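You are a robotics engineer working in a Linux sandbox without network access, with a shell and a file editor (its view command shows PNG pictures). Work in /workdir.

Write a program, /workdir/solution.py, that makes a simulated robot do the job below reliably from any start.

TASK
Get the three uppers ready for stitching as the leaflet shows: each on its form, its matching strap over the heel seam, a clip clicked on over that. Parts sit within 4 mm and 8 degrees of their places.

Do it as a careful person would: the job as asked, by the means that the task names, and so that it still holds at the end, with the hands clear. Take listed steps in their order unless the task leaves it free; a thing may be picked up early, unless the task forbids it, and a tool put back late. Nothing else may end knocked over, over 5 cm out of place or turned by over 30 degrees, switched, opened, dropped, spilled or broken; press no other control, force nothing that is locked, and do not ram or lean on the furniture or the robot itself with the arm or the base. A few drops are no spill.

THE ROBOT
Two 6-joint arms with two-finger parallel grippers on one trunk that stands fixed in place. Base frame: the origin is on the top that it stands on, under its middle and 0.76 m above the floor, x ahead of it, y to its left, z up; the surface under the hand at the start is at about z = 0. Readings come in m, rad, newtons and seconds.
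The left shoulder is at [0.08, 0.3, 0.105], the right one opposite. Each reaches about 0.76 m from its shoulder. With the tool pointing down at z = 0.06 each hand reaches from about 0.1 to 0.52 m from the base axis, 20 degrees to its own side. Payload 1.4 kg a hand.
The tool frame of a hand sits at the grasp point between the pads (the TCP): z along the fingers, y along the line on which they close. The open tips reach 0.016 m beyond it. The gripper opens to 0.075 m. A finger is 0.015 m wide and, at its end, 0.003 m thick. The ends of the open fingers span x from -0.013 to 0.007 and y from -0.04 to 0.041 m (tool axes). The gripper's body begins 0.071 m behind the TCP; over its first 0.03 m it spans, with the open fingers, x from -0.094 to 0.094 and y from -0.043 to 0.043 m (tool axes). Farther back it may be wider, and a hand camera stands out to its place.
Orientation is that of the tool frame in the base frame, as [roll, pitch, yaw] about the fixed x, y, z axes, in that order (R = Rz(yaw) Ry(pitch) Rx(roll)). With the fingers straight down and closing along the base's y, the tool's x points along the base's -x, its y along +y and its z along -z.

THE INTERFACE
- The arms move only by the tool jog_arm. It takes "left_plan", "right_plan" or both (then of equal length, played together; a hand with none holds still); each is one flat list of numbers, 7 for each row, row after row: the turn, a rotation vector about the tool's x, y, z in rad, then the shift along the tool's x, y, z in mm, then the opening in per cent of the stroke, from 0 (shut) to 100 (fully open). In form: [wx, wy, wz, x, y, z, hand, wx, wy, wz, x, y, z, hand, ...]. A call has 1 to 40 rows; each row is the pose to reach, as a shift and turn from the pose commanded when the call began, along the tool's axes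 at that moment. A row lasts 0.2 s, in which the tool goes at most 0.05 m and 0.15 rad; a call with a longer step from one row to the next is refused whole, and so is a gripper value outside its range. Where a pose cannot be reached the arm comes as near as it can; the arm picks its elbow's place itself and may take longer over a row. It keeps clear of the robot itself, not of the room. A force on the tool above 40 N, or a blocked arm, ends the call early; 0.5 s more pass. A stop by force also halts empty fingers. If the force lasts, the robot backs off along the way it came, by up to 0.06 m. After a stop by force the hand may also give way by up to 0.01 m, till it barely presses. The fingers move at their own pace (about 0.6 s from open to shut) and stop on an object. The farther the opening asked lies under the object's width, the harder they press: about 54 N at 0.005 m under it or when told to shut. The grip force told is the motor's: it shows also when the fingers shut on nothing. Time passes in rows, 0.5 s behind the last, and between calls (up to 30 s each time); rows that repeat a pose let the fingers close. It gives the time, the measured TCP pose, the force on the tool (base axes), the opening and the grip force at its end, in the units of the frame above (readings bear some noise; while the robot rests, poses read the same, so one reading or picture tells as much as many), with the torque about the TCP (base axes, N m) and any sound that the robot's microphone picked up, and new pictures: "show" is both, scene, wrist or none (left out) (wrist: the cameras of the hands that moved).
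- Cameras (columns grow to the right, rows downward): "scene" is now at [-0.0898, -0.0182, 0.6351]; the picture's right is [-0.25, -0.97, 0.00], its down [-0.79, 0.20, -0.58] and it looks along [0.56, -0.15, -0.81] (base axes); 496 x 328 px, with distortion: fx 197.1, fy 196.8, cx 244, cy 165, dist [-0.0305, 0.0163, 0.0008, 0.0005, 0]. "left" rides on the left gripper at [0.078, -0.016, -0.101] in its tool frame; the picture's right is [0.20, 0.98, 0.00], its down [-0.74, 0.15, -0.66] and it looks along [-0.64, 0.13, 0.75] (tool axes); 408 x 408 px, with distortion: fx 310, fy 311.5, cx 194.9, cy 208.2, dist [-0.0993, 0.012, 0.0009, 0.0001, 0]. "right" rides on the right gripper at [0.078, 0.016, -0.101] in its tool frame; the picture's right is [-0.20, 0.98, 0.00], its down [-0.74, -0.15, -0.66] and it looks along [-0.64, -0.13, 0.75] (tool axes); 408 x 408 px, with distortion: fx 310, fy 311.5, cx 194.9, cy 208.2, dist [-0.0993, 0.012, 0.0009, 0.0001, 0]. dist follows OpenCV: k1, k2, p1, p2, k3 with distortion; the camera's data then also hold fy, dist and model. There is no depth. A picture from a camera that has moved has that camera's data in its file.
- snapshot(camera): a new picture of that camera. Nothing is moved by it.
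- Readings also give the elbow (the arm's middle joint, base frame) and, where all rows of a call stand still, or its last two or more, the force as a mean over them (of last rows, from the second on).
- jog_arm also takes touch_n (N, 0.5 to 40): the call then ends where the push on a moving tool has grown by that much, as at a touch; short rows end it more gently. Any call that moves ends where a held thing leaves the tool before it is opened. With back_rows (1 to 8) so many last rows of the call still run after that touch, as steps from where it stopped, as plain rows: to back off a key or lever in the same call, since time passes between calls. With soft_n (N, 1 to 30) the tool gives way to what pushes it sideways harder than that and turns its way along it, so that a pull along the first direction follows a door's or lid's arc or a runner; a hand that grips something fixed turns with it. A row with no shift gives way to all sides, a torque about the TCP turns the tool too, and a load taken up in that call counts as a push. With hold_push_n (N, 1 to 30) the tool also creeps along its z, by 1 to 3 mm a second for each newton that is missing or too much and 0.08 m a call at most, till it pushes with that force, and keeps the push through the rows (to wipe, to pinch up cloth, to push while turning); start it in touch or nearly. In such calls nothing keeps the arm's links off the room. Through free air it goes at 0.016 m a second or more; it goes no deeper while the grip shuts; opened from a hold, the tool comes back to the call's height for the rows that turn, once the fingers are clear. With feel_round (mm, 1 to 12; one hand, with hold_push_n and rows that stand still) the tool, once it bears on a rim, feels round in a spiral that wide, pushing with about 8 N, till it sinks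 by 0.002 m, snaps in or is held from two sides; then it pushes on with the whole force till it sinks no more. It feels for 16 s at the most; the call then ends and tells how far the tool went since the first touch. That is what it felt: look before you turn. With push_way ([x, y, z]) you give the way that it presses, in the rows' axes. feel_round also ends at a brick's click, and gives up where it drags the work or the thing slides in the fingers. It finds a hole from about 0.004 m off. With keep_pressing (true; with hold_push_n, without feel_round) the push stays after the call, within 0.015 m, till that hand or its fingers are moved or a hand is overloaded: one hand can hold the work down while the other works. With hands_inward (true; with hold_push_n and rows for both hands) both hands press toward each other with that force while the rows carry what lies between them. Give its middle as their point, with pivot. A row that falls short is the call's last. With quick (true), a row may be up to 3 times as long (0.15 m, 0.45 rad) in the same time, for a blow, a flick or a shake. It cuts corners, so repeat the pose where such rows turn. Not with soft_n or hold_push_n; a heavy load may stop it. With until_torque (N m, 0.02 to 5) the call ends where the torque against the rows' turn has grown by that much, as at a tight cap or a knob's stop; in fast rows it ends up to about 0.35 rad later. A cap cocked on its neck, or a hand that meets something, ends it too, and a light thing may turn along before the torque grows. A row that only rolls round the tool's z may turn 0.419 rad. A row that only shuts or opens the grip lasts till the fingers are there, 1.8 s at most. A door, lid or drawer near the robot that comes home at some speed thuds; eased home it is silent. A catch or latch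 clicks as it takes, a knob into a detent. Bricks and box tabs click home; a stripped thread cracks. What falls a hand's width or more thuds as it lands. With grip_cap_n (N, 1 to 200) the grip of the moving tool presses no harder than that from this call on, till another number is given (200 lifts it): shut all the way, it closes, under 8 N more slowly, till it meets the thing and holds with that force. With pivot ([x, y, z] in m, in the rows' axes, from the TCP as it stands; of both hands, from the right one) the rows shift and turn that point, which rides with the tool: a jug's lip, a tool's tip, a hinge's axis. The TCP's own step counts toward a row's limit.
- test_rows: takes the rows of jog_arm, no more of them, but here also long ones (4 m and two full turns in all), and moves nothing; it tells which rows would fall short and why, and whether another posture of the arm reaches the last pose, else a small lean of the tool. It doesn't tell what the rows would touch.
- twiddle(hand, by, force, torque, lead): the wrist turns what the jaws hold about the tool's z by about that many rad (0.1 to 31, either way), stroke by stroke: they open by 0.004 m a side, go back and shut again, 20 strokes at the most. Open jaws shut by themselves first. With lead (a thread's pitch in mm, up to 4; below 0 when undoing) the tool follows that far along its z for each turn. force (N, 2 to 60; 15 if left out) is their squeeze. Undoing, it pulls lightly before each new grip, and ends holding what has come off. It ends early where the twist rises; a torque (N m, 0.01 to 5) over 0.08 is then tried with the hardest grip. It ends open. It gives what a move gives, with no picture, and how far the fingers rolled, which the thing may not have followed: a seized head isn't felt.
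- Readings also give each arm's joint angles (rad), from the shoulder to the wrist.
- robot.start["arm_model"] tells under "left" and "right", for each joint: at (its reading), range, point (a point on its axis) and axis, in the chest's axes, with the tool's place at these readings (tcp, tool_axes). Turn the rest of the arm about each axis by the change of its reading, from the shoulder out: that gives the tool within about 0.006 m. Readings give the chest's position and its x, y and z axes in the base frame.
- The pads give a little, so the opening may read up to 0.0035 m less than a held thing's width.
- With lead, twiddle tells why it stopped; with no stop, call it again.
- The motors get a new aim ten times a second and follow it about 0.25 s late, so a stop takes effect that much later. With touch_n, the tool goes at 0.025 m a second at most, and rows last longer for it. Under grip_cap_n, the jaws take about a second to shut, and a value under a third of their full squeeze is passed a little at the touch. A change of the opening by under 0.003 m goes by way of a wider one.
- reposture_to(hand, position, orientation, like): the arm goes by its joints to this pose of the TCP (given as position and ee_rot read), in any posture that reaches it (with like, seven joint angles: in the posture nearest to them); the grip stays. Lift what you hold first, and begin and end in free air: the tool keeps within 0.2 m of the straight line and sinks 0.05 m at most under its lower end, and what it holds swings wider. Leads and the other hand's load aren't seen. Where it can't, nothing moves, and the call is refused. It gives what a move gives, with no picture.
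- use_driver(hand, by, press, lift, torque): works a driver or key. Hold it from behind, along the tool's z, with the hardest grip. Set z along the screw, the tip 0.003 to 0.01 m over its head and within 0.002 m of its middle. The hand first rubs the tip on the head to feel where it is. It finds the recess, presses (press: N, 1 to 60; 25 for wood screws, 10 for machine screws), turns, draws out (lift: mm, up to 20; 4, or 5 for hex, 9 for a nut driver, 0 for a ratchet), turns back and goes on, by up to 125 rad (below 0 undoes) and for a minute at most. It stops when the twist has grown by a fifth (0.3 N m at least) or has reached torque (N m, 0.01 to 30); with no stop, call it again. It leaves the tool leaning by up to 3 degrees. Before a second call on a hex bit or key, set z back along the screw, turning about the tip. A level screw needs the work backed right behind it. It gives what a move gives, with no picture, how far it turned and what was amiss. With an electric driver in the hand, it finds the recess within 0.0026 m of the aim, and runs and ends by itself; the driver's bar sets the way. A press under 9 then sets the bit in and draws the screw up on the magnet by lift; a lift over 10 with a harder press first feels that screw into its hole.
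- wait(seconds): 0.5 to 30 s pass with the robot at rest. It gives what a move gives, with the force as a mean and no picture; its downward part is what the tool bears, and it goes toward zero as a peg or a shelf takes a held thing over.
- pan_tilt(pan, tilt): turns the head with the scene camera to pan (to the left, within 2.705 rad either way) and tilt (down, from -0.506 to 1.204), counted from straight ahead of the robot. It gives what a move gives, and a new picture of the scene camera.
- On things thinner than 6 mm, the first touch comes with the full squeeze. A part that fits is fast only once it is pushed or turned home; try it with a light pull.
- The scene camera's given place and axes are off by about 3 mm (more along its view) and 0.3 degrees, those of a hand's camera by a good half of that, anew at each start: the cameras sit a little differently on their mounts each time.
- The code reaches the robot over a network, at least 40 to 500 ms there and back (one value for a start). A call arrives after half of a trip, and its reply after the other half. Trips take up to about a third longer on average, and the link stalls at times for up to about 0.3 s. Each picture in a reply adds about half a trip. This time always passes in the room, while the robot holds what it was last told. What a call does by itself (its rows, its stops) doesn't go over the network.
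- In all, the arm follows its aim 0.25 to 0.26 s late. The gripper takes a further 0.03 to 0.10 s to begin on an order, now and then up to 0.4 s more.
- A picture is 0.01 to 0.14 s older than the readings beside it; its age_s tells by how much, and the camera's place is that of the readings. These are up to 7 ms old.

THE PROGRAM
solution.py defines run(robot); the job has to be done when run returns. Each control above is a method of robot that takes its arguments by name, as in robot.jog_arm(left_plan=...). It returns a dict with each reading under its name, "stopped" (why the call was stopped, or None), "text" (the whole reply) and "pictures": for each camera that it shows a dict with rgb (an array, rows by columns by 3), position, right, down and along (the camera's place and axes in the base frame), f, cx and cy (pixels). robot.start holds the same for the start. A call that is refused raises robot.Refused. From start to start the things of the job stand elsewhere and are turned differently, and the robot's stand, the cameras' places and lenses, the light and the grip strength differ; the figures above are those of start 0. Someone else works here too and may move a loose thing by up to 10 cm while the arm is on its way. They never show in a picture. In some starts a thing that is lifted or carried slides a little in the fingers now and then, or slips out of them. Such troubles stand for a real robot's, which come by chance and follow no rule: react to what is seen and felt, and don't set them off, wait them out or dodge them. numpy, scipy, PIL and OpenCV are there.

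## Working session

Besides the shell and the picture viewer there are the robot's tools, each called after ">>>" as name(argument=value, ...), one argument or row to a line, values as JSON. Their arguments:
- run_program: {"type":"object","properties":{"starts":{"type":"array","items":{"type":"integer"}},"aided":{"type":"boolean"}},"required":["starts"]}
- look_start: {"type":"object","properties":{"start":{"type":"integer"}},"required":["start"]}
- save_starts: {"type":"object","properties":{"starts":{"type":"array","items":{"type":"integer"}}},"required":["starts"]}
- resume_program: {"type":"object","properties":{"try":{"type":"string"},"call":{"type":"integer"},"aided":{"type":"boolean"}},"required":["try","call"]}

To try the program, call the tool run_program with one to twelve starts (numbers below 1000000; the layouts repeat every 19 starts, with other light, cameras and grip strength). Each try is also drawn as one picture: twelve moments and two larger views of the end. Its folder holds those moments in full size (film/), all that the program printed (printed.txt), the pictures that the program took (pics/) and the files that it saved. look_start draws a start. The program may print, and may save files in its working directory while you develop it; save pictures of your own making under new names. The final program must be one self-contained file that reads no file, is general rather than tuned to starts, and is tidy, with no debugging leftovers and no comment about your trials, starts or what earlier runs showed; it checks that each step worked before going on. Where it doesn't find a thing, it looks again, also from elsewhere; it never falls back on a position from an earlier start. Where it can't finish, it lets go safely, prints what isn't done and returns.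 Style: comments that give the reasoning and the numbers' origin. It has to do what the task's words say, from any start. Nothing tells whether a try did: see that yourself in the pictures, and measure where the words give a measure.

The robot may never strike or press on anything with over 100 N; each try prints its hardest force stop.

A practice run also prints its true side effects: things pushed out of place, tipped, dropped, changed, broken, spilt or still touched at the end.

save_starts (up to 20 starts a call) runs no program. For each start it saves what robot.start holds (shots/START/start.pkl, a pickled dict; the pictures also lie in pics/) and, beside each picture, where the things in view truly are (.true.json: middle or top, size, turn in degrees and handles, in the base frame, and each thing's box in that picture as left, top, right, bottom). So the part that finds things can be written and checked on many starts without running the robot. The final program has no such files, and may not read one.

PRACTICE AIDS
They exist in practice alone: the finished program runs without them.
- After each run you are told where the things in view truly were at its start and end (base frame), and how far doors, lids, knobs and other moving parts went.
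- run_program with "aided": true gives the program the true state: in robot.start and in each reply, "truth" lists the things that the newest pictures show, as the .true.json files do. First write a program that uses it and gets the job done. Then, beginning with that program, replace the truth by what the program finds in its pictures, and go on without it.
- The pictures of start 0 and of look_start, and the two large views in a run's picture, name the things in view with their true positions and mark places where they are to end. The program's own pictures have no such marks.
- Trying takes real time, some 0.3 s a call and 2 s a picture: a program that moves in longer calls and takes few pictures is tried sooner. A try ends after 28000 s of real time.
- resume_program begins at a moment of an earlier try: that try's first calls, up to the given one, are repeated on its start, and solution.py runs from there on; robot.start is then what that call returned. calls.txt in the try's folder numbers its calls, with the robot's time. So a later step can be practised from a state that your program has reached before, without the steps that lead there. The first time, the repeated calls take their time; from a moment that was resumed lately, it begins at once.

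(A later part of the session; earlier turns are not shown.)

```bash
cd /workdir && cat src/p6_cell.py src/p7_plan.py; cat off.py; cat ev2.sh; ls runs 2>/dev/null | tail -20; ls
```

```text
# ------------------------------------------------------------------------------- the cell

# Where to look for a part: at `poses` on a parent, each moved by the level `shifts`, within `sigma`.
Guess = namedtuple("Guess", "parent sigma poses shifts")
# Swing (degrees) and reach of the right and the left arm, and the head's pan, for views past the arms.
LOOKOUTS = [((), (), 0), ((50, 0.45), (), -0.7),
            ((-75, 0.42), (70, 0.42), 0.15), ((70, 0.45), (70, 0.42), -0.95)]
# Generous blocks round the head's pole: its foot, and the shaft that slants backward.
POLE = (block((-52, 52), (-52, 52), (0, 75), FINGER)
        + block((-25, 45), (-35, 35), (0, 400), FINGER).placed(turn(Y, -15 * DEG)))


class Cell:
    """The robot and what it knows of the things round it."""

    def __init__(self, robot):
        belief = Belief()
        self.robot, self.belief, self.clicks = robot, belief, 0
        self.arms = {side: Arm(self, side) for side in ("right", "left")}
        self.head, self.shade = Part(belief, "head camera"), Part(belief, "robot")
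        self.shade.anchor, self.head.blinds = np.eye(4), [self.shade]
        self.board = Part(belief, "board", board_mesh(), WOOD)
        self.holder = Part(belief, "holder", holder_mesh(), WOOD)
        self.uppers = {paint: Part(belief, f"{name} upper", upper_mesh(paint), paint, UPPER_KIND)
                       for paint, name in NAMES.items()}
        self.straps = {paint: Part(belief, f"{name} strap", strap_mesh(paint), paint, STRAP_KIND)
                       for paint, name in NAMES.items()}
        self.clips = [Part(belief, "clip", clip_mesh(), YELLOW, CLIP_KIND) for _ in CLIP_SLOTS]
        self.things = [self.board, self.holder, *self.uppers.values(), *self.straps.values(), *self.clips]
        for clip, slot in zip(self.clips, CLIP_SLOTS):
            clip.put(self.holder, slot, ON_EDGE)
        self.read(robot.start)

    def read(self, reply):
        self.reply = reply
        self.clicks += any(sound in str(reply.get("heard")) for sound in ("snap", "click"))
        for arm in self.arms.values():
            arm.read(reply)

    def call(self, control, **arguments):
        try:
            reply = getattr(self.robot, control)(**arguments)
        except self.robot.Refused as refusal:
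            raise Trouble(f"{control} was refused: {refusal}") from None
        if "right_position" in reply:  # a snapshot comes without readings
            self.read(reply)
        return reply

    def riders(self, part):
        return [thing for thing in self.things if thing.parent is part and thing.anchor is not None]

    def others(self, part):
        """The known things, but for this part and what it carries."""
        return [thing for thing in self.things if thing.known() and part not in thing.lineage()]

    def fixtures(self):
        """Boxes (pose, low corner, high corner) round what is never moved."""
        boxes = [(shift(z=-1), -np.ones(3) * [2, 2, 1], np.ones(3) * [2, 2, 1]),  # the table
                 (shift(), np.array([-0.3, -0.045, 0]), np.array([0.045, 0.045, 1]))]  # the head's pole
        for shoulder in SHOULDER.values():  # each arm's foot plate, its column and the shoulder's motor
            boxes += [(shift(*shoulder[:2]), np.array([-x, -y, low]), np.array([x, y, high]))
                      for x, y, low, high in [(0.04, 0.1, 0, 0.025), (0.04, 0.045, 0, 0.14), (0.054, 0.05, 0.085, 0.122)]]
        if self.board.known():  # the leaflet, 0.42 m wide, stands behind the board a little to the left and leans away
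            boxes.append((self.board.pose() @ shift(0, 0.155) @ turn(X, -15 * DEG),
                          np.array([-0.265, 0, -0.05]), np.array([0.222, 0.2, 0.3])))
        return boxes

    def obstacles(self, but=None):
        return self.fixtures() + [(thing.pose(), thing.mesh.points.min(0), thing.mesh.points.max(0))
                                  for thing in self.others(but)]

    # -- looking

    def fit(self, view, camera, subjects, start=None):
        others = [part for part in self.things + camera.blinds if part.known() and part not in subjects]
        return Fit(view, camera, subjects, others, start)

    def expected(self, view, camera, parts):
        """The depth and the paint that these parts should show in each pixel."""
        grid = np.stack(np.meshgrid(*[np.arange(1, size, 3) for size in view.size]), -1)
        back = inverse(camera.pose())
        return [cv2.resize(np.float32(image).reshape(grid.shape[:2]), tuple(view.size), interpolation=cv2.INTER_NEAREST)
                for image in cast([(part.mesh, back @ part.pose()) for part in parts], view.rays(grid))[:2]]

    def sight(self, view, camera, part):
        known = dict.fromkeys(self.others(part) + camera.blinds + [self.shade])
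        return Sight(view, camera.pose(), part, *self.expected(view, camera, list(known)))

    def blobs(self, view, camera, part, size):
        """Where patches (`size` px or more) of the part's paint lie that no known thing explains."""
        sight = self.sight(view, camera, part)
        likeness = view.maps[part.paint] if part.big else view.areas(part.paint)
        blobs = cv2.GaussianBlur(likeness * (1 - sight.explained), (0, 0), size / 2)
        v, u = np.nonzero((blobs == cv2.dilate(blobs, np.ones((17, 17)))) & (blobs > 0.25))
        rays, eye = view.rays(np.c_[u, v][np.argsort(-blobs[v, u])]), camera.pose()
        depth = cast([(thing.mesh, inverse(eye) @ thing.pose()) for thing in self.others(part)], rays)[0]
        depth = np.minimum(depth, eye[2, 3] / np.maximum(-rays @ eye[2, :3], 1e-3))  # or the table
        depth -= 0.02 if part.big else 0.005  # the patch is about half the part's height before what is behind it
        spots = moved(eye, rays * depth[:, None])
        spots = spots[(spots[:, 0] > -0.05) & (np.linalg.norm(spots - SHOULDER["right"], axis=1) < 0.82)]
        return spots if part.big else spots[clearance(spots, self.fixtures()[1:]) > 0]  # not the leaflet's drawings

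    def search(self, view, camera, part, guesses):
        """Fit the likeliest poses of each guess and keep the best, if it is convincing.

        With no sigma in a guess, the part is where it was and the camera is not."""
        riders, hidden = self.riders(part), self.expected(view, camera, camera.blinds)[1] == FINGER

        def match(T, shifts, x=None):
            back, shifts = inverse(camera.pose(x)), shifts @ levelled(T)[:3, :3].T
            items = [(part.mesh, back @ T)] + [(rider.mesh, back @ T @ rider.local()) for rider in riders]
            scores = scan(view, items, shifts @ back[:3, :3].T, hidden)
            return scores.max(), shift(*shifts[scores.argmax()]) @ T

        # The head's camera shows so few borders that the painted areas must bear them out; near by,
        # a strap seen on edge has hardly any area.
        before, rated, least = (part.parent, part.anchor, part.sigma), [], 0.35 if camera is self.head else -0.1
        for parent, sigma, poses, shifts in guesses:
            base = parent.pose() if parent else np.eye(4)
            hits = sorted((match(base @ T, shifts) for T in poses), key=lambda hit: -hit[0])
            for area, T in hits[:5 if len(guesses) < 3 else 2]:
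                if area > least - 0.25:
                    if sigma is not None:
                        part.put(parent, inverse(base) @ T, sigma)
                    fit = self.fit(view, camera, [part], inverse(camera.pose()) @ T if sigma is None else None)
                    area = match(part.pose(fit.x), np.zeros((1, 3)), fit.x)[0]
                    if fit.convinces(part) and area > least:
                        rating = (area + 0.5) * fit.share(part) * (0.85 if sigma is ASTRAY else 1)  # it fits anything
                        rated.append((rating, (parent, part.anchor, sigma), fit))
        part.parent, part.anchor, part.sigma = before
        if rated:
            _, found, fit = max(rated, key=lambda choice: choice[0])
            if found[2] is not None:
                part.put(*found)
            fit.accept()
        return bool(rated)

    def spot(self, view, part):
        """Look for a part all over the table in a picture of the head's camera."""
        # Board and holder must be within the right arm's reach; the left can hand uppers on to it.
        spots = [spot for spot in self.blobs(view, self.head, part, 7)
                 if part.kind or np.linalg.norm(spot - SHOULDER["right"]) < 0.6]
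        poses = [shift(*spot[:2]) @ turn(Z, yaw * DEG) for spot in spots[:5] for yaw in range(0, 360, 15)]
        # The blob may lie anywhere on the part.
        return self.search(view, self.head, part, [Guess(None, ON_TABLE, poses, grid_of(*part.mesh.points.max(0)[:2]))])

    def overview(self, picture):
        """The view of the head's camera, with the robot as it stands in it."""
        view, self.head.anchor = View(picture), frame(picture["right"], picture["along"], picture["position"])
        self.shade.mesh = POLE + self.arms["right"].outline() + self.arms["left"].outline()
        return view

    def find(self, *parts):
        """Find big parts with the head's camera, moving the arms out of its way; tells whether all were."""
        for right, left, pan in LOOKOUTS:
            self.arms["left"].park(*left)
            self.arms["right"].park(*right)
            view = self.overview(self.call("pan_tilt", pan=pan, tilt=0.98)["pictures"]["scene"])
            for part in parts:
                if not part.known() and self.spot(view, part):
                    part.loosen()  # this camera's place is itself some millimetres off
            if all(part.known() for part in parts):
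                return True
        return False

    def snap(self, arm):
        self.view = View(self.call("snapshot", camera=arm.side)["pictures"][arm.side])
        self.shade.mesh = POLE + self.arms["right"].outline(1) + self.arms["left"].outline(1)

    def look(self, arm, *wanted, again=False, lenient=()):
        """Fit parts in a picture of the hand's camera; returns those that are not as expected.

        What rides on them, the board and the empty fingers are fitted too: they tie down the camera.
        Those, and the `lenient` ones, pass when they show too few borders to be judged."""
        if not again:
            self.snap(arm)
        riders = [rider for part in wanted if part is not self.board for rider in self.riders(part)]
        subjects = list(dict.fromkeys([*wanted, *riders, self.board] + ([] if arm.held else [arm.fingers])))
        missing = []
        while subjects:
            fit = self.fit(self.view, arm.camera, subjects)
            wrong = [part for part in subjects
                     if not fit.convinces(part) and (fit.shown[part] > 11 or part in wanted and part not in lenient)]
            if not wrong:
                fit.accept()
                break
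            missing.append(min(wrong, key=fit.share))
            subjects.remove(missing[-1])
        return missing


def grid_of(x, y):
    """Up to some 400 shifts that cover so much to either side."""
    pitch = max(np.sqrt(x * y) / 10, 1.5 * MM)
    return np.array([(a, b, 0) for a in np.arange(-x, x + pitch / 2, pitch) for b in np.arange(-y, y + pitch / 2, pitch)])


# --------------------------------------------------------------------------------- planning

@dataclass(eq=False)
class Place:
    """Where a part can rest: a pose on another thing or, with no base, on the table."""

    base: Part | None
    rest: np.ndarray
    footing: np.ndarray  # the part's sigma there
    release: np.ndarray = field(default_factory=shift)  # leads on to the pose in which it is let go
    cost: float = 0.

    def pose(self):
        return self.base.pose() @ self.rest if self.base else self.rest

    def holds(self, part):
        """Within 3 mm and 6 degrees: the job's 4 and 8, less what the pictures may be off."""
        angle = 1.5 if part.big else 6  # an upper is long: at 1.5 degrees its ends are 3 mm off
        return part.known() and part.parent is self.base and all(apart(self.rest, part.local()) < [3 * MM, angle * DEG])


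def seat_of(cell, upper):
    return Place(cell.board, SEAT[upper.paint], ON_FORM)


def place_of(cell, part):
    """Where a part rests now.  A fallen strap or clip may have caught on an upper, with the wall between its legs."""
    between = [(part.pose(), MM * np.array([-10, -4, -20]), MM * np.array([10, 4, 0]))]
    for upper in cell.uppers.values():
        if part.sigma is FALLEN and upper.known() and clearance(moved(upper.pose(), upper.mesh.points), between).min() < 0:
            return Place(upper, inverse(upper.pose()) @ part.pose(), FALLEN)
    return Place(part.parent, part.local(), part.sigma)


def berths(cell, part):
    """The free places on other things that a part fits."""
    if part.big:
        return [seat_of(cell, part)] if part.kind else []
    slots, lift = (STRAP_SLOTS, np.eye(4)) if part.kind is STRAP_KIND else (CLIP_SLOTS, CLIP_SEAT)
    places = [Place(cell.holder, slot @ turn(Z, way), ON_EDGE) for slot in slots for way in (0, np.pi) if cell.holder.known()]
    # A heel is harder to leave again, the more so with the long leg inside.
    places += [Place(upper, HOOK[paint] @ lift @ turn(Z, way), ON_EDGE, cost=0.4 + way / 5) for way in (0, np.pi)
               for paint, upper in cell.uppers.items() if seat_of(cell, upper).holds(upper)]
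    taken = [thing.pose() for thing in cell.others(part) if thing.kind is part.kind]
    return [place for place in places if all(apart(place.pose(), T)[0] > 0.025 for T in taken)]


def perches(cell, part):
    """Where a strap or clip can wait.  On the holder's straight edges it may be let go aslant: it swings back."""
    places = berths(cell, part)
    return [place for place in places if part.kind is STRAP_KIND and place.base is not cell.holder] + [
        replace(place, release=up(turn(Y, tilt * DEG), 7.5 * MM * abs(np.sin(tilt * DEG))), cost=abs(tilt) / 100)
        for place in places if place.base is cell.holder for tilt in (0, 25, -25, 48, -48)]


def bench(cell, pitch):
    """Points on the stretch of table that the job's things are laid out on."""
    return moved(cell.board.pose(), [(x, y, 0) for x in np.arange(-0.42, 0.43, pitch) for y in np.arange(-0.23, 0.1, pitch)])


def spots(cell, part, rests):
    """Free places on the table for a part that lies in one of these ways; the nearer, the cheaper."""
    boxes, here, points = cell.obstacles(part)[1:], part.pose()[:3, 3], bench(cell, 0.06)
    if not part.big:  # a dozen that leave room for the hand, where the right arm moves most freely
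        points = points[clearance(points, boxes) > 0.06]
        points = points[np.argsort(abs(np.linalg.norm(points - SHOULDER["right"], axis=1) - 0.3))[:12]]
    places, outline = [], part.mesh.points[::len(part.mesh.points) // 60 + 1]
    for rest, yaw, roll in itertools.product(rests, range(0, 360, 30), part.kind.rolls):
        T = resting(part, turn(Z, yaw * DEG) @ rest)
        release = inverse(T) @ resting(part, T @ turn(Z, roll * DEG))
        poses = np.array([shift(x, y) @ T for x, y, _ in points]).reshape(-1, 4, 4)
        places += [Place(None, T, ON_TABLE if part.big else FALLEN, release, 0.6 + np.linalg.norm(T[:3, 3] - here) + abs(roll) / 100)
                   for T in poses[clearance(moved(poses, outline), boxes).min(1) > 0.03]]
    return places


class Planner:
    """Finds the cheapest chain of moves that gets a part to a goal.

    A stop on the way lets the hand take a new grip, or the left arm pass the part on to the right."""

    SPARE = 3 * MM  # room left in a plan for the part to sit a little otherwise in the fingers

    def __init__(self, cell, part):
        self.cell, self.part, self.kind = cell, part, part.kind
        self.relief, self.fixtures = Relief(cell.others(part)), cell.fixtures()[1:]
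        # Only the right arm is calibrated well enough to take small parts and to fit any.
        self.arms = list(cell.arms.values())[:1 + part.big]

    def strain(self, poses, grip, allowance, spare):
        """For each of the hand's poses and each arm, what it costs to be there; infinite where it cannot be."""
        costs = np.full((len(poses), len(self.arms)), np.inf)
        # The hand comes from above, so the fingers must point down and close nearly level.
        some = np.flatnonzero((poses[:, 2, 2] < -0.3) & (abs(poses[:, 2, 1]) < 0.42))
        if not len(some):
            return costs
        margins = np.stack([np.minimum(arm.margin(poses[some]), arm.margin(up(poses[some], self.kind.approach[-1][0])))
                            for arm in self.arms], 1)
        some, margins = some[margins.max(1) > -0.01], margins[margins.max(1) > -0.01]
        if len(some):
            T = poses[some]
            lift, room = self.relief.lift(T, grip), clearance(moved(T, BODY), self.fixtures).min(1) - spare
            cost = 0.6 * lift / allowance + ramp(-room, -0.03, 0) ** 2 + 0.6 * ramp(np.arccos(-T[:, 2, 2]), 0.4, 1.2)
            costs[some] = np.where((margins > -0.01) & ((lift < allowance) & (room > 0))[:, None],
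                                   cost[:, None] + ramp(-margins, -0.12, 0.01) ** 2, np.inf)
        return costs

    def taking(self, grips, poses):
        """Costs by pose, grip and arm; the left arm is the second choice."""
        return np.stack([self.strain(np.array(poses) @ grip.pose, grip, self.kind.give, self.SPARE) + grip.cost
                         for grip in grips], 1) + 0.3 * np.arange(len(self.arms))

    def putting(self, grips, places, spare=SPARE):
        """Costs by place, grip and arm."""
        poses = np.array([place.pose() @ place.release for place in places])
        extra = np.array([[[place.cost, np.inf if place.base else place.cost][:len(self.arms)]] for place in places])
        return np.stack([self.strain(poses @ grip.hold, grip, self.kind.fall, spare) for grip in grips], 1) + extra

    def next_move(self, goals, failed=()):
        """The arm, grip and place of the first move.  Grips like the `failed` ones cost more."""
        part, grips = self.part, self.kind.grips
        if self.cell.riders(part):  # the crank must not be over a heel with something on it
            grips = [grip for grip in grips if grip.pose[1, 0] < 0]
        if part.parent in [arm.tool for arm in self.arms]:
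            firsts = [arm.grasp._replace(hold=inverse(part.local())) for arm in self.arms if arm.held is part]
            start, spare = np.array([0 if arm.held is part else np.inf for arm in self.arms]), 0
        else:
            downward = [grip for grip in self.kind.rough if not part.parent and (part.pose() @ grip.pose)[2, 2] < -0.6]
            firsts = grips + roughened(downward)
            start = self.taking(firsts, [part.pose()])[0]
            for k in np.flatnonzero(start.min(1) < np.inf):
                start[k] += 0.3 * sum(apart(firsts[k].pose, other.pose)[1] < 0.25 for other in failed)
            best = np.argsort(start.min(1))[:np.clip(np.sum(start.min(1) < np.inf), 1, 120)]
            firsts, start, spare = [firsts[k] for k in best], start[best], self.SPARE
        total, stops = start + self.putting(firsts, goals, spare), []
        upright = part.pose()[2, :3]  # no grip turns a part right over on the table
        rests = [rest for rest in self.kind.rests if rest[2, :3] @ upright > -0.3]
        # Stops are only worked out while the best chain so far costs more than one with them would.
        for least, more in [(1.2, lambda: perches(self.cell, part)), (2.6, lambda: spots(self.cell, part, rests))]:
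            if start.min() < np.inf and total.min() > least and (stops := stops + more()):
                taking, putting = self.taking(grips, [stop.pose() for stop in stops]), self.putting(grips, goals + stops)
                ahead = np.r_[np.zeros(len(goals)), np.full(len(stops), np.inf)][:, None, None]
                for _ in range(3):
                    ahead[len(goals):, 0, 0] = 1 + (taking + (putting + ahead).min(0)).min((1, 2))
                total = start + self.putting(firsts, goals + stops, spare) + ahead
        if total.min() == np.inf:
            raise Trouble(f"no grip gets the {part.name} from where it is to its place")
        place, grip, arm = np.unravel_index(total.argmin(), total.shape)
        self.cost = total.min()
        return self.arms[arm], firsts[grip], (goals + stops)[place]


"""Restore the state before a fit of a run: cell, view, camera, subjects = restore(run, n)."""
import pickle,numpy as np,cv2,types
import main as M
from main import *
from PIL import Image
from mont import mont,save
np.set_printoptions(precision=1, suppress=True, linewidth=200)
U=np.array([1e3,1e3,1e3,57.3,57.3,57.3])
PARTS=[]
_p=Part.__init__
def _pi(s,*a,**k): _p(s,*a,**k); PARTS.append(s)
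Part.__init__=_pi
_c={}
def load(run):
    if run not in _c: _c[run]=(pickle.load(open(f'/workdir/runs/{run}/log.pkl','rb')),pickle.load(open(f'/workdir/runs/{run}/states.pkl','rb')))
    return _c[run]
def restore(run,n):
    (start,log),states=load(run); st=states[n]; PARTS.clear()
    cell=Cell(types.SimpleNamespace(start=start))
    cell.belief.x=st['x'].copy(); cell.belief.P=st['P'].astype(float)
    for p,(par,anc,sig) in zip(PARTS,st['parts']): p.parent=None if par is None else PARTS[par]; p.anchor=anc; p.sigma=next((s for s in (ON_EDGE,ON_FORM,ON_TABLE,FALLEN,ASTRAY) if (s==sig).all()),sig)
    for s,(j,w,h) in st['arms'].items():
        a=cell.arms[s]; a.tool.joints=j; a.width=w; a.held=None if h is None else PARTS[h]; a.fingers.mesh=fingers_mesh(w); a.reading=chain(s,j)[-1]
    cam=PARTS[st['camera']]; name=cam.name.split()[0].replace('head','scene')
    pic=next(r['pictures'][name] for _,_,r in log[:st['call']][::-1] if name in (r.get('pictures') or {}))
    pic=dict(pic,rgb=cv2.imdecode(pic['rgb'],1)); cell.shade.mesh=POLE+cell.arms['right'].outline(1)+cell.arms['left'].outline(1)
    view=cell.view=cell.overview(pic) if name=='scene' else View(pic)
    return cell,view,cam,[PARTS[k] for k in st['subjects']]
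def draw(fit,k=2,gamma=0.75,r=13):
    v = fit.view; im = cv2.resize((255*(v.rgb/255)**gamma).astype(np.uint8), None, fx=k, fy=k, interpolation=cv2.INTER_CUBIC)
    for part, o in zip(fit.subjects, fit.outlines):
        T = inverse(fit.camera.pose(fit.x)) @ part.pose(fit.x); uv = v.pixel(moved(T, o.points)); e = abs(o.misses(T)[0])
        for u, m, c, s in zip(uv, e, o.clear, o.sure):
            cv2.circle(im, tuple(np.round(((u+.5)*k-.5)*16).astype(int)), r, (0, 255, 0) if c > 0.3 and m < 1 else (255, 0, 255) if s else (0,255,255), -1, cv2.LINE_AA, 4)
    return im[::-1, ::-1].copy() if 'head' not in fit.camera.name else im
def crop(fit,part,k=5,half=70,**kw):
    im=draw(fit,k,**kw); T=inverse(fit.camera.pose(fit.x))@part.pose(fit.x)
    c=fit.view.size-1-fit.view.pixel(moved(T,part.mesh.points.mean(0))); c=np.clip(c,half,fit.view.size-half).astype(int)
    return im[(c[1]-half)*k:(c[1]+half)*k,(c[0]-half)*k:(c[0]+half)*k]

def render(cell,view,cam,parts=None,k=2):
    """The picture with the believed outlines."""
    im=cv2.resize((255*(view.rgb/255)**0.75).astype(np.uint8),None,fx=k,fy=k,interpolation=cv2.INTER_CUBIC)
    things=[t for t in cell.things+cam.blinds if t.known()]; items=[(t.mesh,inverse(cam.pose())@t.pose()) for t in things]
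    for n,t in enumerate(things):
        if t in cam.blinds or (parts and t not in parts): continue
        for u in Outline(view,items,n).found: cv2.circle(im,tuple(np.round(((u+.5)*k-.5)*16).astype(int)),12,(0,255,0),-1,cv2.LINE_AA,4)
    return im[::-1,::-1].copy() if 'head' not in cam.name else im
if __name__=='__main__':
    import sys
    ims=[]
    for n in sys.argv[2:]:
        cell,view,cam,subs=restore(sys.argv[1],int(n))
        im=draw(cell.fit(view,cam,subs),r=11) if all(s.known() for s in subs) else render(cell,view,cam)
        im=cv2.resize(im,None,fx=.75,fy=.75,interpolation=cv2.INTER_AREA); cv2.putText(im,n,(5,20),0,.6,(255,255,0),2); ims.append(cv2.copyMakeBorder(im,0,612-im.shape[0],0,max(612-im.shape[1],0),0)[:,:612])
    c=min(3,len(ims)); ims+=[ims[0]*0]*(-len(ims)%c)
    Image.fromarray(np.vstack([np.hstack(ims[i:i+c]) for i in range(0,len(ims),c)])).save('/workdir/v/a.png')
#!/bin/bash
# recovery story of a run
awk '/FORCED|left the fingers|Trouble/{on=1} on' runs/$1/trace.txt | grep "^## \(take\|put\|Trouble\|FORCED\|Not\)\|search.*upper" | grep -v "left the fingers" | python3 -c "
import sys,re
for l in sys.stdin:
    l=re.sub(r'-?\d+\.\d*',lambda m:str(round(float(m[0]))),l); l=re.sub(r'( \d+/\d+){3,}',' ..',l); print(l.replace(' right','').replace(' tilt 0','').replace('None','-').strip())" | sed 's/  */ /g; s/## //; s/Trouble: the/!/; s/from where it is to its place//; s/\[ /[/; s/ \]/]/' | uniq -c | sed 's/^ *1 //' | cut -c1-${2:-170}
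024_start54
024_start55
024_start56
025_start49
025_start53
026_start57
026_start58
026_start59
026_start60
026_start61
026_start68
027_start60
027_start61
027_start69
027_start70
028_start62
028_start63
028_start64
028_start65
028_start71
ba.py
bak
build.py
cache
collect.py
dbg.py
dev.py
drop.py
dry.py
dryall.sh
e1.py
ed.py
errmodel.py
ev.sh
ev2.sh
ex1.py
ex2.py
ex3.py
ex4.py
fall.py
fing_fit.pkl
fing_fit2.pkl
fit_fing.py
fit_fing2.py
fit_holder.py
fit_shape.py
fit_up.py
gr.py
gr2.py
hk.py
holder_fit.pkl
hs.py
kin.py
lay.py
lib0.py
lib1.py
main.py
mc.py
mont.py
mv.py
mv2.py
mv3.py
mvshow.py
nog.py
off.py
pickmap.py
pics
prepall.py
reach.py
replay.py
runs
shapes0.py
shapes1.py
shots
show.py
solution.py
src
start0
t.py
t1.py
t10.py
t2.py
t3.py
t4.py
t5.py
t6.py
t7.py
t8.py
t9.py
up_fit.pkl
v
vis.py
```

```bash
cd /workdir && cat src/p4b_kinds.py; cat dbg.py; cat drop.py
```

```text
# --------------------------------------------------------------------------------- handling

# How far a part may be from where it was last seen, by what it rests on.
ON_TABLE = spread(6, 6, 0.3, 0.2, 0.2, 3)        # flat, but it may have been nudged
ON_FORM = spread(0.7, 0.7, 0.15, 0.1, 0.1, 0.4)  # an upper has 1.5 mm of play round its form
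ON_EDGE = spread(2, 0.5, 0.3, 2, 1, 1.5)         # straps and clips slide along what they hang on
FALLEN = spread(1.5, 1.5, 1, 4, 4, 4)            # a strap or clip that lies anyhow
LET_GO = spread(1.5, 1.5, 2, 2, 2, 2)
ASTRAY = spread(5, 5, 6, 6, 6, 4)

# A strap's fold rests on the rim, at the seam: half a wall in from the heel's outside and 0.5 mm
# more, since the wall curves away under its edges.  The clip rests on the fold.
HOOK = {paint: shift(-1.8 * MM * size, (-120.2 * size + WALL / 2 + 0.5) * MM, 56.1 * MM * size)
        for paint, size in SIZE.items()}
CLIP_SEAT = shift(z=STRAP_THICKNESS * MM)

STROKE = 0.075
# The hand's pose in the part's axes before and after the pads have closed, the part's width there,
# the opening to come with, and a cost that ranks the grips; one more move of a part costs 1.
Grip = namedtuple("Grip", "pose hold span opening cost")


PAD = shift(1.4 * MM, 0, 11 * MM)  # where the pads take small parts: 5 mm from their tips


def pinch(height, thickness, width, yaw, lean):
    """A grip at this height of a strap or clip (mm), across its thickness or its width."""
    T = up(pointing(yaw, lean) @ inverse(PAD), height * MM)
    span = (width if yaw % 180 else thickness) * MM
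    # At a lean of -35 degrees the camera looks down the part's length and sees next to nothing of it.
    return Grip(T, T, span, span + 14 * MM,
                abs(lean - 10) / 150 + 0.3 * (yaw % 180 > 0) + 3 * ramp(-abs(lean + 35), -35, 0) ** 2)


def top_pinches(section, shoulder=-np.inf):
    """Grips near the top, with the pads above a thicker `shoulder` (mm).

    Those across the width and those that lean far get a fallen part upright again."""
    grips, pad = [], MM * np.array([(-3.8, 0, 15.9), (6.6, 0, 15.9), (6.9, 0, 4), (-14.6, 0, 4)])  # its last 12 mm
    for yaw, lean in itertools.product((0, 180, 90, 270), [*range(-60, 61, 5), -70, 70, -80, 80, -95, 95]):
        grip = pinch(*section, yaw, lean)
        T = up(grip.pose, 0 if yaw % 180 else max(0, shoulder * MM - moved(grip.pose, pad)[:, 2].min()))
        grips.append(grip._replace(pose=T, hold=T))
    return grips


def side_pinches(*sections):
    """Grips from all sides at these sections."""
    return [pinch(*section, yaw, lean) for section in sections for yaw in (0, 180, 90, 270) for lean in range(-180, 180, 15)]


def end_pinches(top, bottom, sides):
    """Grips from end to end (mm), coming from these sides (degrees; 0 is that of the long leg).

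    They take a part that lies along a wall, and can roll it over."""
    poses = [shift(z=(top + bottom) / 2 * MM) @ turn(Z, side * DEG) @ turn(X, 90 * DEG) @ pointing(yaw, 0)
             @ inverse(PAD) @ shift(z=-2.5 * MM) for side in sides for yaw in (0, 180)]
    return [Grip(T, T, (top - bottom) * MM, (top - bottom + 12) * MM, 1) for T in poses]


def roughened(grips):
    """These grips opened less, off centre or askew, for tight corners: the closing pads shove and turn the part."""
    rough = []
    for grip, twist, slant, (x, y) in itertools.product(
            grips, (0, 17, -17, 34, -34), (0, 12, -12, 23, -23), [(0, 0), (4, 0), (-4, 0), (0, 3), (0, -3)]):
        askew, hold = np.hypot(twist, slant), grip.hold @ shift(x * MM)
        if askew < 30 or grip.span < 0.02:  # a long part would slip off the pads
            pose = hold @ PAD @ turn(Z, twist * DEG) @ turn(X, slant * DEG) @ shift(y=y * MM) @ inverse(PAD)
            rough.append(Grip(pose, hold, grip.span, grip.span + (7 + askew / 5) * MM,
                              1 + askew / 60 + abs(x) / 10 + abs(y) / 5 + 10 * grip.span))
    return rough


def waist_grips():
    """Grips across an upper's waist, low down where the walls are upright, from behind the heel or the toe.

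    Far out the arm can only come at a slant; the closing pads then roll the upper by half of it.
    Nearer the heel the hand can lean more without touching the rim, and so reaches 50 mm farther still."""
    waist, heel = shift(0, -0.035, 0.023), shift(0, -0.075, 0.028)
    stances = [(waist, yaw, lean, 0.1 * (yaw < 0)) for yaw in (90, -90) for lean in (8, 0, 16, -8, 22)]
    stances += [(heel, 90, lean, 1) for lean in (8, 22, 32)]
    return [Grip(*[spot @ turn(Y, angle * DEG) @ pointing(yaw, lean) for angle in (slant, slant / 2)], 0.054, STROKE,
                 cost + abs(lean - 8) / 100 + (slant / 12) ** 2)
            for spot, yaw, lean, cost in stances for slant in (0, 8, -8, 15, -15, 22, -22)]


def lying(side, tipped):
    """A strap or clip turned about its length and tipped over along x (degrees); side 0 is that of the long leg."""
    return turn(Y, tipped * DEG) @ turn(Z, (side + 90) * DEG)


@dataclass(eq=False)
class Kind:
    """How a kind of part is handled."""

    grips: list
    rough: list      # more grips, for a part that has fallen
    give: float      # to clear what is under the fingers, a grip may be taken so much higher
    fall: float      # and the part let go so much higher
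    hovers: tuple    # the heights from which the hand looks before it takes the part
    approach: list   # and each (height, way back from the toe) from which it looks before it lowers it
    stride: float    # how far it is lowered in one call
    slip: np.ndarray  # how it may shift in the hand
    rests: list      # how it can lie on the table
    rolls: tuple = (0,)  # by how many degrees about its length it may be off that when it is let go


UPPER_KIND = Kind(waist_grips(), [], 16 * MM, 16 * MM, (0.065, 0.042), [(0.035, 0), (0.018, 0)], 4 * MM,
                  spread(2, 0.5, 3, 1.5, 2.5, 1.5), [np.eye(4)])
# The long leg goes down outside the heel first and then comes in, till the short one is over the rim.
STRAP_KIND = Kind(top_pinches((-4.3, 8.4, 15)),
                  side_pinches((-4.3, 8.4, 15), (-11, 8.5, 15), (-17, 8.7, 15))
                  + end_pinches(1.9, -44, range(-105, 106, 15)) + end_pinches(1.9, -22, range(150, 211, 15)),
                  6 * MM, 13 * MM, (0.04, 0.018), [(0.057, 0.006), (0.028, 0.004), (0.027, 0)], 2.5 * MM,
                  spread(0.4, 0.3, 2, 1.5, 3, 1.5), [lying(90, 90), lying(-90, 90), lying(0, 88.5), lying(180, 93)])
# The pads take the tab and stay 2.8 mm clear of the bow.  A clip on its face must be rolled onto its side first.
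CLIP_ENDS = end_pinches(14.9, -16.5, range(0, 360, 15))
CLIP_KIND = Kind(top_pinches((9, 4.9, 12), shoulder=4.5) + CLIP_ENDS,
                 side_pinches((10, 4.9, 12), (-4, 13.2, 13)) + CLIP_ENDS,
                 6 * MM, 5 * MM, (0.04, 0.016), [(0.035, 0), (0.02, 0)], 2 * MM, spread(0.4, 0.3, 2, 1.5, 3, 1.5),
                 [lying(90, 90), lying(-90, 90), lying(0, 104), lying(180, 104), lying(0, 0)], (0, 25, -25))


def resting(part, T, height=0.):
    """Pose T, raised or lowered till the part stands on a surface of this height."""
    return up(T, height - moved(T, part.mesh.points)[:, 2].min())


# ------------------------------------------------------------------------------------- room

def lattice(x, y, z):
    """Points about 25 mm apart on the surface of a block (mm)."""
    axes = [np.linspace(low, high, int((high - low) / 25) + 2) for low, high in (x, y, z)]
    points = np.array(list(itertools.product(*axes)))
    return MM * points[((points == points.min(0)) | (points == points.max(0))).any(1)]


# The fingers' rail, its crank, the gripper's body with the camera, and the wrist (tool axes).  By the
# torque when it touches, the crank's end comes to 53 mm of the grasp point; it needs less margin.
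BODY = np.vstack([lattice((-60, 14), (-62, 62), (-75, -55)), lattice((-94, -75), (-43, 43), (-71, -57)),
                  lattice((-94, 94), (-43, 43), (-120, -71)), lattice((-85, 0), (-40, 40), (-220, -150))])


@functools.cache
def finger_points(span, opening):
    """Points round the room that the fingers sweep between these two widths (tool axes)."""
    cuts = np.array(FINGER_CUTS) * MM
    z = np.linspace(cuts[0, 0], cuts[-1, 0], 30)
    low, high, inner, outer = [np.interp(z, cuts[:, 0], column) for column in cuts[:, 1:].T]
    edges = [(k, x) for k in range(30) for x in np.linspace(low[k], high[k], 5 if k == 29 else 2)]
    return np.array([(x, way * y, z[k]) for k, x in edges for way in (1, -1)
                     for y in np.linspace(span / 2 + inner[k], opening / 2 + outer[k] + MM, 6)])


def clearance(points, boxes):
    """Each point's distance from the nearest box (pose, low corner, high corner); negative inside."""
    least, columns = np.inf, points.reshape(-1, 3).T.copy()
    for T, low, high in boxes:
        out = abs(T[:3, :3].T @ (columns - moved(T, (low + high) / 2)[:, None])) - (high - low)[:, None] / 2
        least = np.minimum(least, np.linalg.norm(np.maximum(out, 0), axis=0) + np.minimum(out.max(0), 0))
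    return least.reshape(points.shape[:-1])


class Relief:
    """The height of the things over each square millimetre of the table."""

    CORNER = np.float32([-0.2, -1])

    def __init__(self, things):
        self.exact = np.zeros((1700, 1000), np.float32)
        faces = np.vstack([moved(thing.pose(), thing.mesh.points)[thing.mesh.faces] for thing in things])
        faces = faces[np.cross(faces[:, 1] - faces[:, 0], faces[:, 2] - faces[:, 0])[:, 2] > 0]
        tops = faces[..., 2].max(1)
        for k in np.argsort(tops):
            cv2.fillConvexPoly(self.exact, np.round((faces[k, :, :2] - self.CORNER) / MM).astype(np.int32), tops[k])
        self.widened = cv2.dilate(self.exact, np.ones((25, 25)))  # to close the gaps between BODY's points
        self.narrowed = cv2.erode(self.exact, np.ones((9, 9)))  # what a fallen part surely lies on, not beside

    def sunk(self, points, heights):
        """How deep the deepest of each set of points lies under these heights; negative if all are above."""
        flat = (points[..., :2].reshape(-1, points.shape[-2], 2).astype(np.float32) - self.CORNER) * np.float32(1 / MM)
        return (cv2.remap(heights, flat, None, cv2.INTER_NEAREST).reshape(points.shape[:-1]) - points[..., 2]).max(-1)

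    def lift(self, T, grip):
        """How much higher a hand at T must be for its fingers to clear things by 1 mm, its body by 8."""
        return np.maximum(np.maximum(self.sunk(moved(T, finger_points(grip.span, grip.opening)), self.exact) + MM, 0),
                          self.sunk(moved(T, BODY), self.widened) + 8 * MM)


# ---- development only
import pickle as _pk, time as _tm, traceback as _tb
np.set_printoptions(precision=1, suppress=True, linewidth=200)
_LOG, _N, _U = [], [0], np.array([1e3, 1e3, 1e3, 57.3, 57.3, 57.3])
_F = open('trace.txt', 'w')
def _t(*a): print(*a, file=_F, flush=True)
_PARTS, _STATES = [], {}
def gname(part, g):
    z, x, y = g.hold[:3, 2], g.hold[:3, 0], g.hold[:3, 1]
    if part.kind is UPPER_KIND:
        z, x = g.pose[:3, 2], g.pose[:3, 0]
        return ("H" if g.pose[1,3]<-.05 else "")+f'{"h" if x[1]<0 else "t"}{np.arcsin(-np.sign(x[1])*z[1])/DEG:.0f}'+(f's{np.arcsin(z[0])/DEG:.0f}' if abs(z[0])>.01 else '')
    if abs(y[2]) > .9: return f'E{np.arctan2(-z[0], z[1])/DEG:.0f}' + (f'r{gap(g.hold, g.pose)[5]/DEG:.0f}' if apart(g.hold, g.pose)[1] > .1 else '')
    yaw = np.arctan2(-y[0], y[1]); z = turn(Z, -yaw)[:3, :3] @ z; d = gap(g.hold, g.pose)[3:]/DEG
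    return f'{"AWBV"[round(yaw/DEG/90)%4]}{np.arctan2(z[0], -z[2])/DEG:.0f}' + (f'r{d[2]:.0f}s{d[0]:.0f}' if g.opening-g.span < .01399 or abs(d).max() > 1 else '') + ('low' if moved(g.hold, [1.4*MM, 0, .011])[2] < (-.01 if part.kind is STRAP_KIND else 0) else '')
def _wrap(cls, name):
    def deco(f):
        old = getattr(cls, name); setattr(cls, name, lambda self, *a, **k: f(old, self, *a, **k))
    return deco
@_wrap(Part, '__init__')
def _(old, self, *a, **k): old(self, *a, **k); _PARTS.append(self)
def _ix(p): return None if p is None else _PARTS.index(p)
def _state(self, camera, subjects):
    _N[0] += 1
    _STATES[_N[0]] = dict(x=self.belief.x.copy(), P=self.belief.P.astype(np.float32), parts=[(_ix(p.parent), p.anchor, p.sigma) for p in _PARTS], call=len(_LOG),
        arms={s: (a.tool.joints, a.width, _ix(a.held)) for s, a in self.arms.items()}, camera=_ix(camera), subjects=[_ix(p) for p in subjects])
_IN = [None]
@_wrap(Cell, 'fit')
def _(old, self, view, camera, subjects, start=None):
    f = old(self, view, camera, subjects, start)
    if _IN[0] is not None: _IN[0].append(f'{f.matched[subjects[0]]}/{f.shown[subjects[0]]}'); return f
    _state(self, camera, subjects)
    _t(f'  fit{_N[0]} c{len(_LOG)}', ' '.join(f'{p.name}:{f.matched[p]}/{f.shown[p]}' for p in subjects), 'cam', gap(camera.pose(), camera.pose(f.x))*_U)
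    return f
@_wrap(Cell, 'search')
def _(old, self, view, camera, part, guesses):
    _state(self, camera, [part]); _IN[0] = []; t = _tm.process_time()
    try: ok = old(self, view, camera, part, guesses)
    finally: fits, _IN[0] = _IN[0], None
    _t(f'  search{_N[0]} c{len(_LOG)} {part.name} {ok} {_tm.process_time()-t:.0f}s', *fits, *([part.parent and part.parent.name, gap(np.eye(4), part.pose())*_U, 'sig', part.sigma[2]*1e3] if ok else []))
    return ok
def _pack(r):
    r = dict(r)
    if r.get('pictures'): r['pictures'] = {n: dict(p, rgb=cv2.imencode('.png', p['rgb'])[1]) for n, p in r['pictures'].items()}
    return r
@_wrap(Cell, 'call')
def _(old, self, control, **k):
    r = old(self, control, **k); _LOG.append((control, k, _pack(r)))
    odd = [l for l in r['text'].split('\n') if not l.startswith(('left_', 'right_', 'chest', 'head', 'time', 'right joints', 'left joints'))]
    if control == 'jog_arm':
        s = 'right' if 'right_plan' in k else 'left'; a = self.arms[s]
        _t(f'c{len(_LOG)} t{r["time"]:.0f} {s[0]} n{len(k[s+"_plan"])//7}', a.tool.pose()[:3, 3]*1e3, 'F', a.force, f'w{a.width*1e3:.1f}', *odd)
    elif odd and control != 'snapshot': _t(control, *odd)
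    return r
@_wrap(Cell, '__init__')
def _(old, self, robot): old(self, robot); globals()['_CELL'] = self
@_wrap(Job, 'take')
def _(old, self, arm, part, g):
    print('take', part.name, arm.side, gname(part, g), 'from', part.parent and part.parent.name, gap(np.eye(4), part.pose())*_U)
    old(self, arm, part, g)
@_wrap(Job, 'put')
def _(old, self, arm, place):
    print('put', arm.held.name, 'on', place.base and place.base.name, gap(np.eye(4), place.pose())*_U, 'tilt', round(np.arcsin(place.release[0, 2])/DEG)); old(self, arm, place)
@_wrap(Job, 'let_go')
def _(old, self, arm, place):
    print('let go', arm.held.name, 'off', gap(place.pose() @ place.release, arm.held.pose())*_U); old(self, arm, place)
@_wrap(Watch, 'check_hold')
def _(old, self, arm, base=None):
    old(self, arm, base); print('hold', arm.held.name, gap(inverse(arm.grasp.hold), arm.held.local())*_U)
@_wrap(Watch, 'inspect')
def _(old, self, upper):
    old(self, upper)
    print('inspect', upper.name, gap(SEAT[upper.paint], upper.local())*_U if upper.parent else 'astray', *[x for r in self.cell.riders(upper) for x in (r.name, gap(HOOK[upper.paint], r.local())*_U)])
_print0 = print
def print(*a, **k):
    if 'file' in k: _print0(*a, **k)
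    else: _print0('##', *a, file=_F, flush=True)
_run0 = run
def run(robot):
    t = _tm.process_time()
    try: _run0(robot)
    except Exception: _print0(_tb.format_exc().strip().split('\n')[-1]); print('\n'.join(l for l in _tb.format_exc().split('\n') if '^^' not in l and '~~' not in l)[-900:])
    _print0(*[l.strip()[3:].replace('Trouble: the ', '')[:70] for l in open('trace.txt') if l.startswith(('## Trouble', '## Not', '## All'))][-6:], sep=' | ')
    for p in _CELL.things:
        if p.known(): _t('END', p.name, p.pose()[:3, 3]*1e3, round(heading(p.pose())/DEG, 1), p.parent and p.parent.name)
    _t('arm', _CELL.belief.x[_CELL.arms['right'].tool.slots][12:]/DEG)
    print('calls', len(_LOG), 'cpu', round(_tm.process_time()-t), 'time', _CELL.reply['time'])
    _pk.dump((_pack(robot.start), _LOG), open('log.pkl', 'wb')); _pk.dump(_STATES, open('states.pkl', 'wb'))
# ---- development only: lets carried parts go at a random moment
_RNG = np.random.default_rng(int(_tm.time() * 1e3) % 2**31)
_DROPS = {}
_SHARE = {STRAP_KIND: 0.6, CLIP_KIND: 0.35, UPPER_KIND: 0.35}
@_wrap(Job, 'put')
def _(old, self, arm, place):
    part = arm.held
    if part not in _DROPS:
        _DROPS[part] = _RNG.random() if _RNG.random() < _SHARE[part.kind] else None
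    old(self, arm, place)
@_wrap(Cell, 'call')
def _(old, self, control, **k):
    for s, arm in self.arms.items():
        if s + '_plan' in k and _DROPS.get(arm.held) is not None and len(k[s + '_plan']) > 28:
            rows = np.reshape(k[s + '_plan'], (-1, 7)); n = int(np.clip((_DROPS[arm.held] * 1.1) * len(rows), 0, len(rows) - 1)); _DROPS[arm.held] = None
            rows = np.vstack([rows[:n + 1], rows[n], rows[n], rows[n], rows[n], rows[n]]); rows[n:n + 3, 6] = 100 * arm.grasp.opening / STROKE
            k[s + '_plan'] = rows.ravel().tolist(); print('FORCED drop', arm.held.name, 'row', n)
    return old(self, control, **k)
@_wrap(Job, 'open_steps')
def _(old, self):
    for text, action in old(self):
        if text not in _SKIP: yield text, action
_SKIP, _TRIED = set(), Counter()
def _work(self):
    for text, action in iter(lambda: next(self.open_steps(), None), None):
        _TRIED[text] += 1
        if _TRIED[text] > 14 or len(_LOG) > 900: print('Not done GIVEN UP', text); _SKIP.add(text); _TRIED[text] = 0
        else: self.attempt(action)
        if len(_SKIP) > 0: return
Job.work = _work
```

```bash
cd /workdir && grep -n "likeliest\|pinpoint\|FORCED\|blobs" runs/028_start63/trace.txt | head -40 | cut -c1-220; echo; ./ev2.sh 028_start63 | head -20; echo;  grep -n "likeliest\|pinpoint\|FORCED" runs/028_start71/trace.txt | head -40 | cut -c1-220
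```

```text
46:## FORCED drop black upper row 5
240:## FORCED drop red strap row 8
454:## FORCED drop black strap row 10

FORCED drop black upper row 5
search17 c42 black upper False 6s ..
search18 c44 black upper False 5s ..
search19 c48 black upper False 5s 16/26 17/27
search20 c51 black upper False 5s ..
search23 c55 black upper True 10s .. - [363 -125 22 -14 -14 -94] sig 6
search26 c57 black upper True 14s .. - [363 -124 20 -13 -14 -95] sig 6
take black upper h8 from - [363 -124 20 -13 -14 -95]
put black upper on board [343 -280 12 0 0 -90]
take blue upper h-8 from - [224 148 0 0 0 -129]
put blue upper on board [346 -395 12 0 0 -90]
take red upper h16s-8 from - [486 -637 0 0 0 -173]
put red upper on board [341 -165 12 0 0 -90]
take red strap A10 from holder [312 -676 63 0 0 -81]
put red strap on black upper [227 -278 68 0 0 -90]
FORCED drop red strap row 8
take red strap E-0r-17 from - [402 -467 5 -67 81 -75]
! fingers closed to 0 mm on the red strap.
take red strap W105r0s0low from - [442 -502 4 -41 105 -100]
put red strap on - [115 -519 4 -72 -72 68]

37:## FORCED drop black upper row 6
203:## FORCED drop red strap row 29
869:## FORCED drop clip row 10
```

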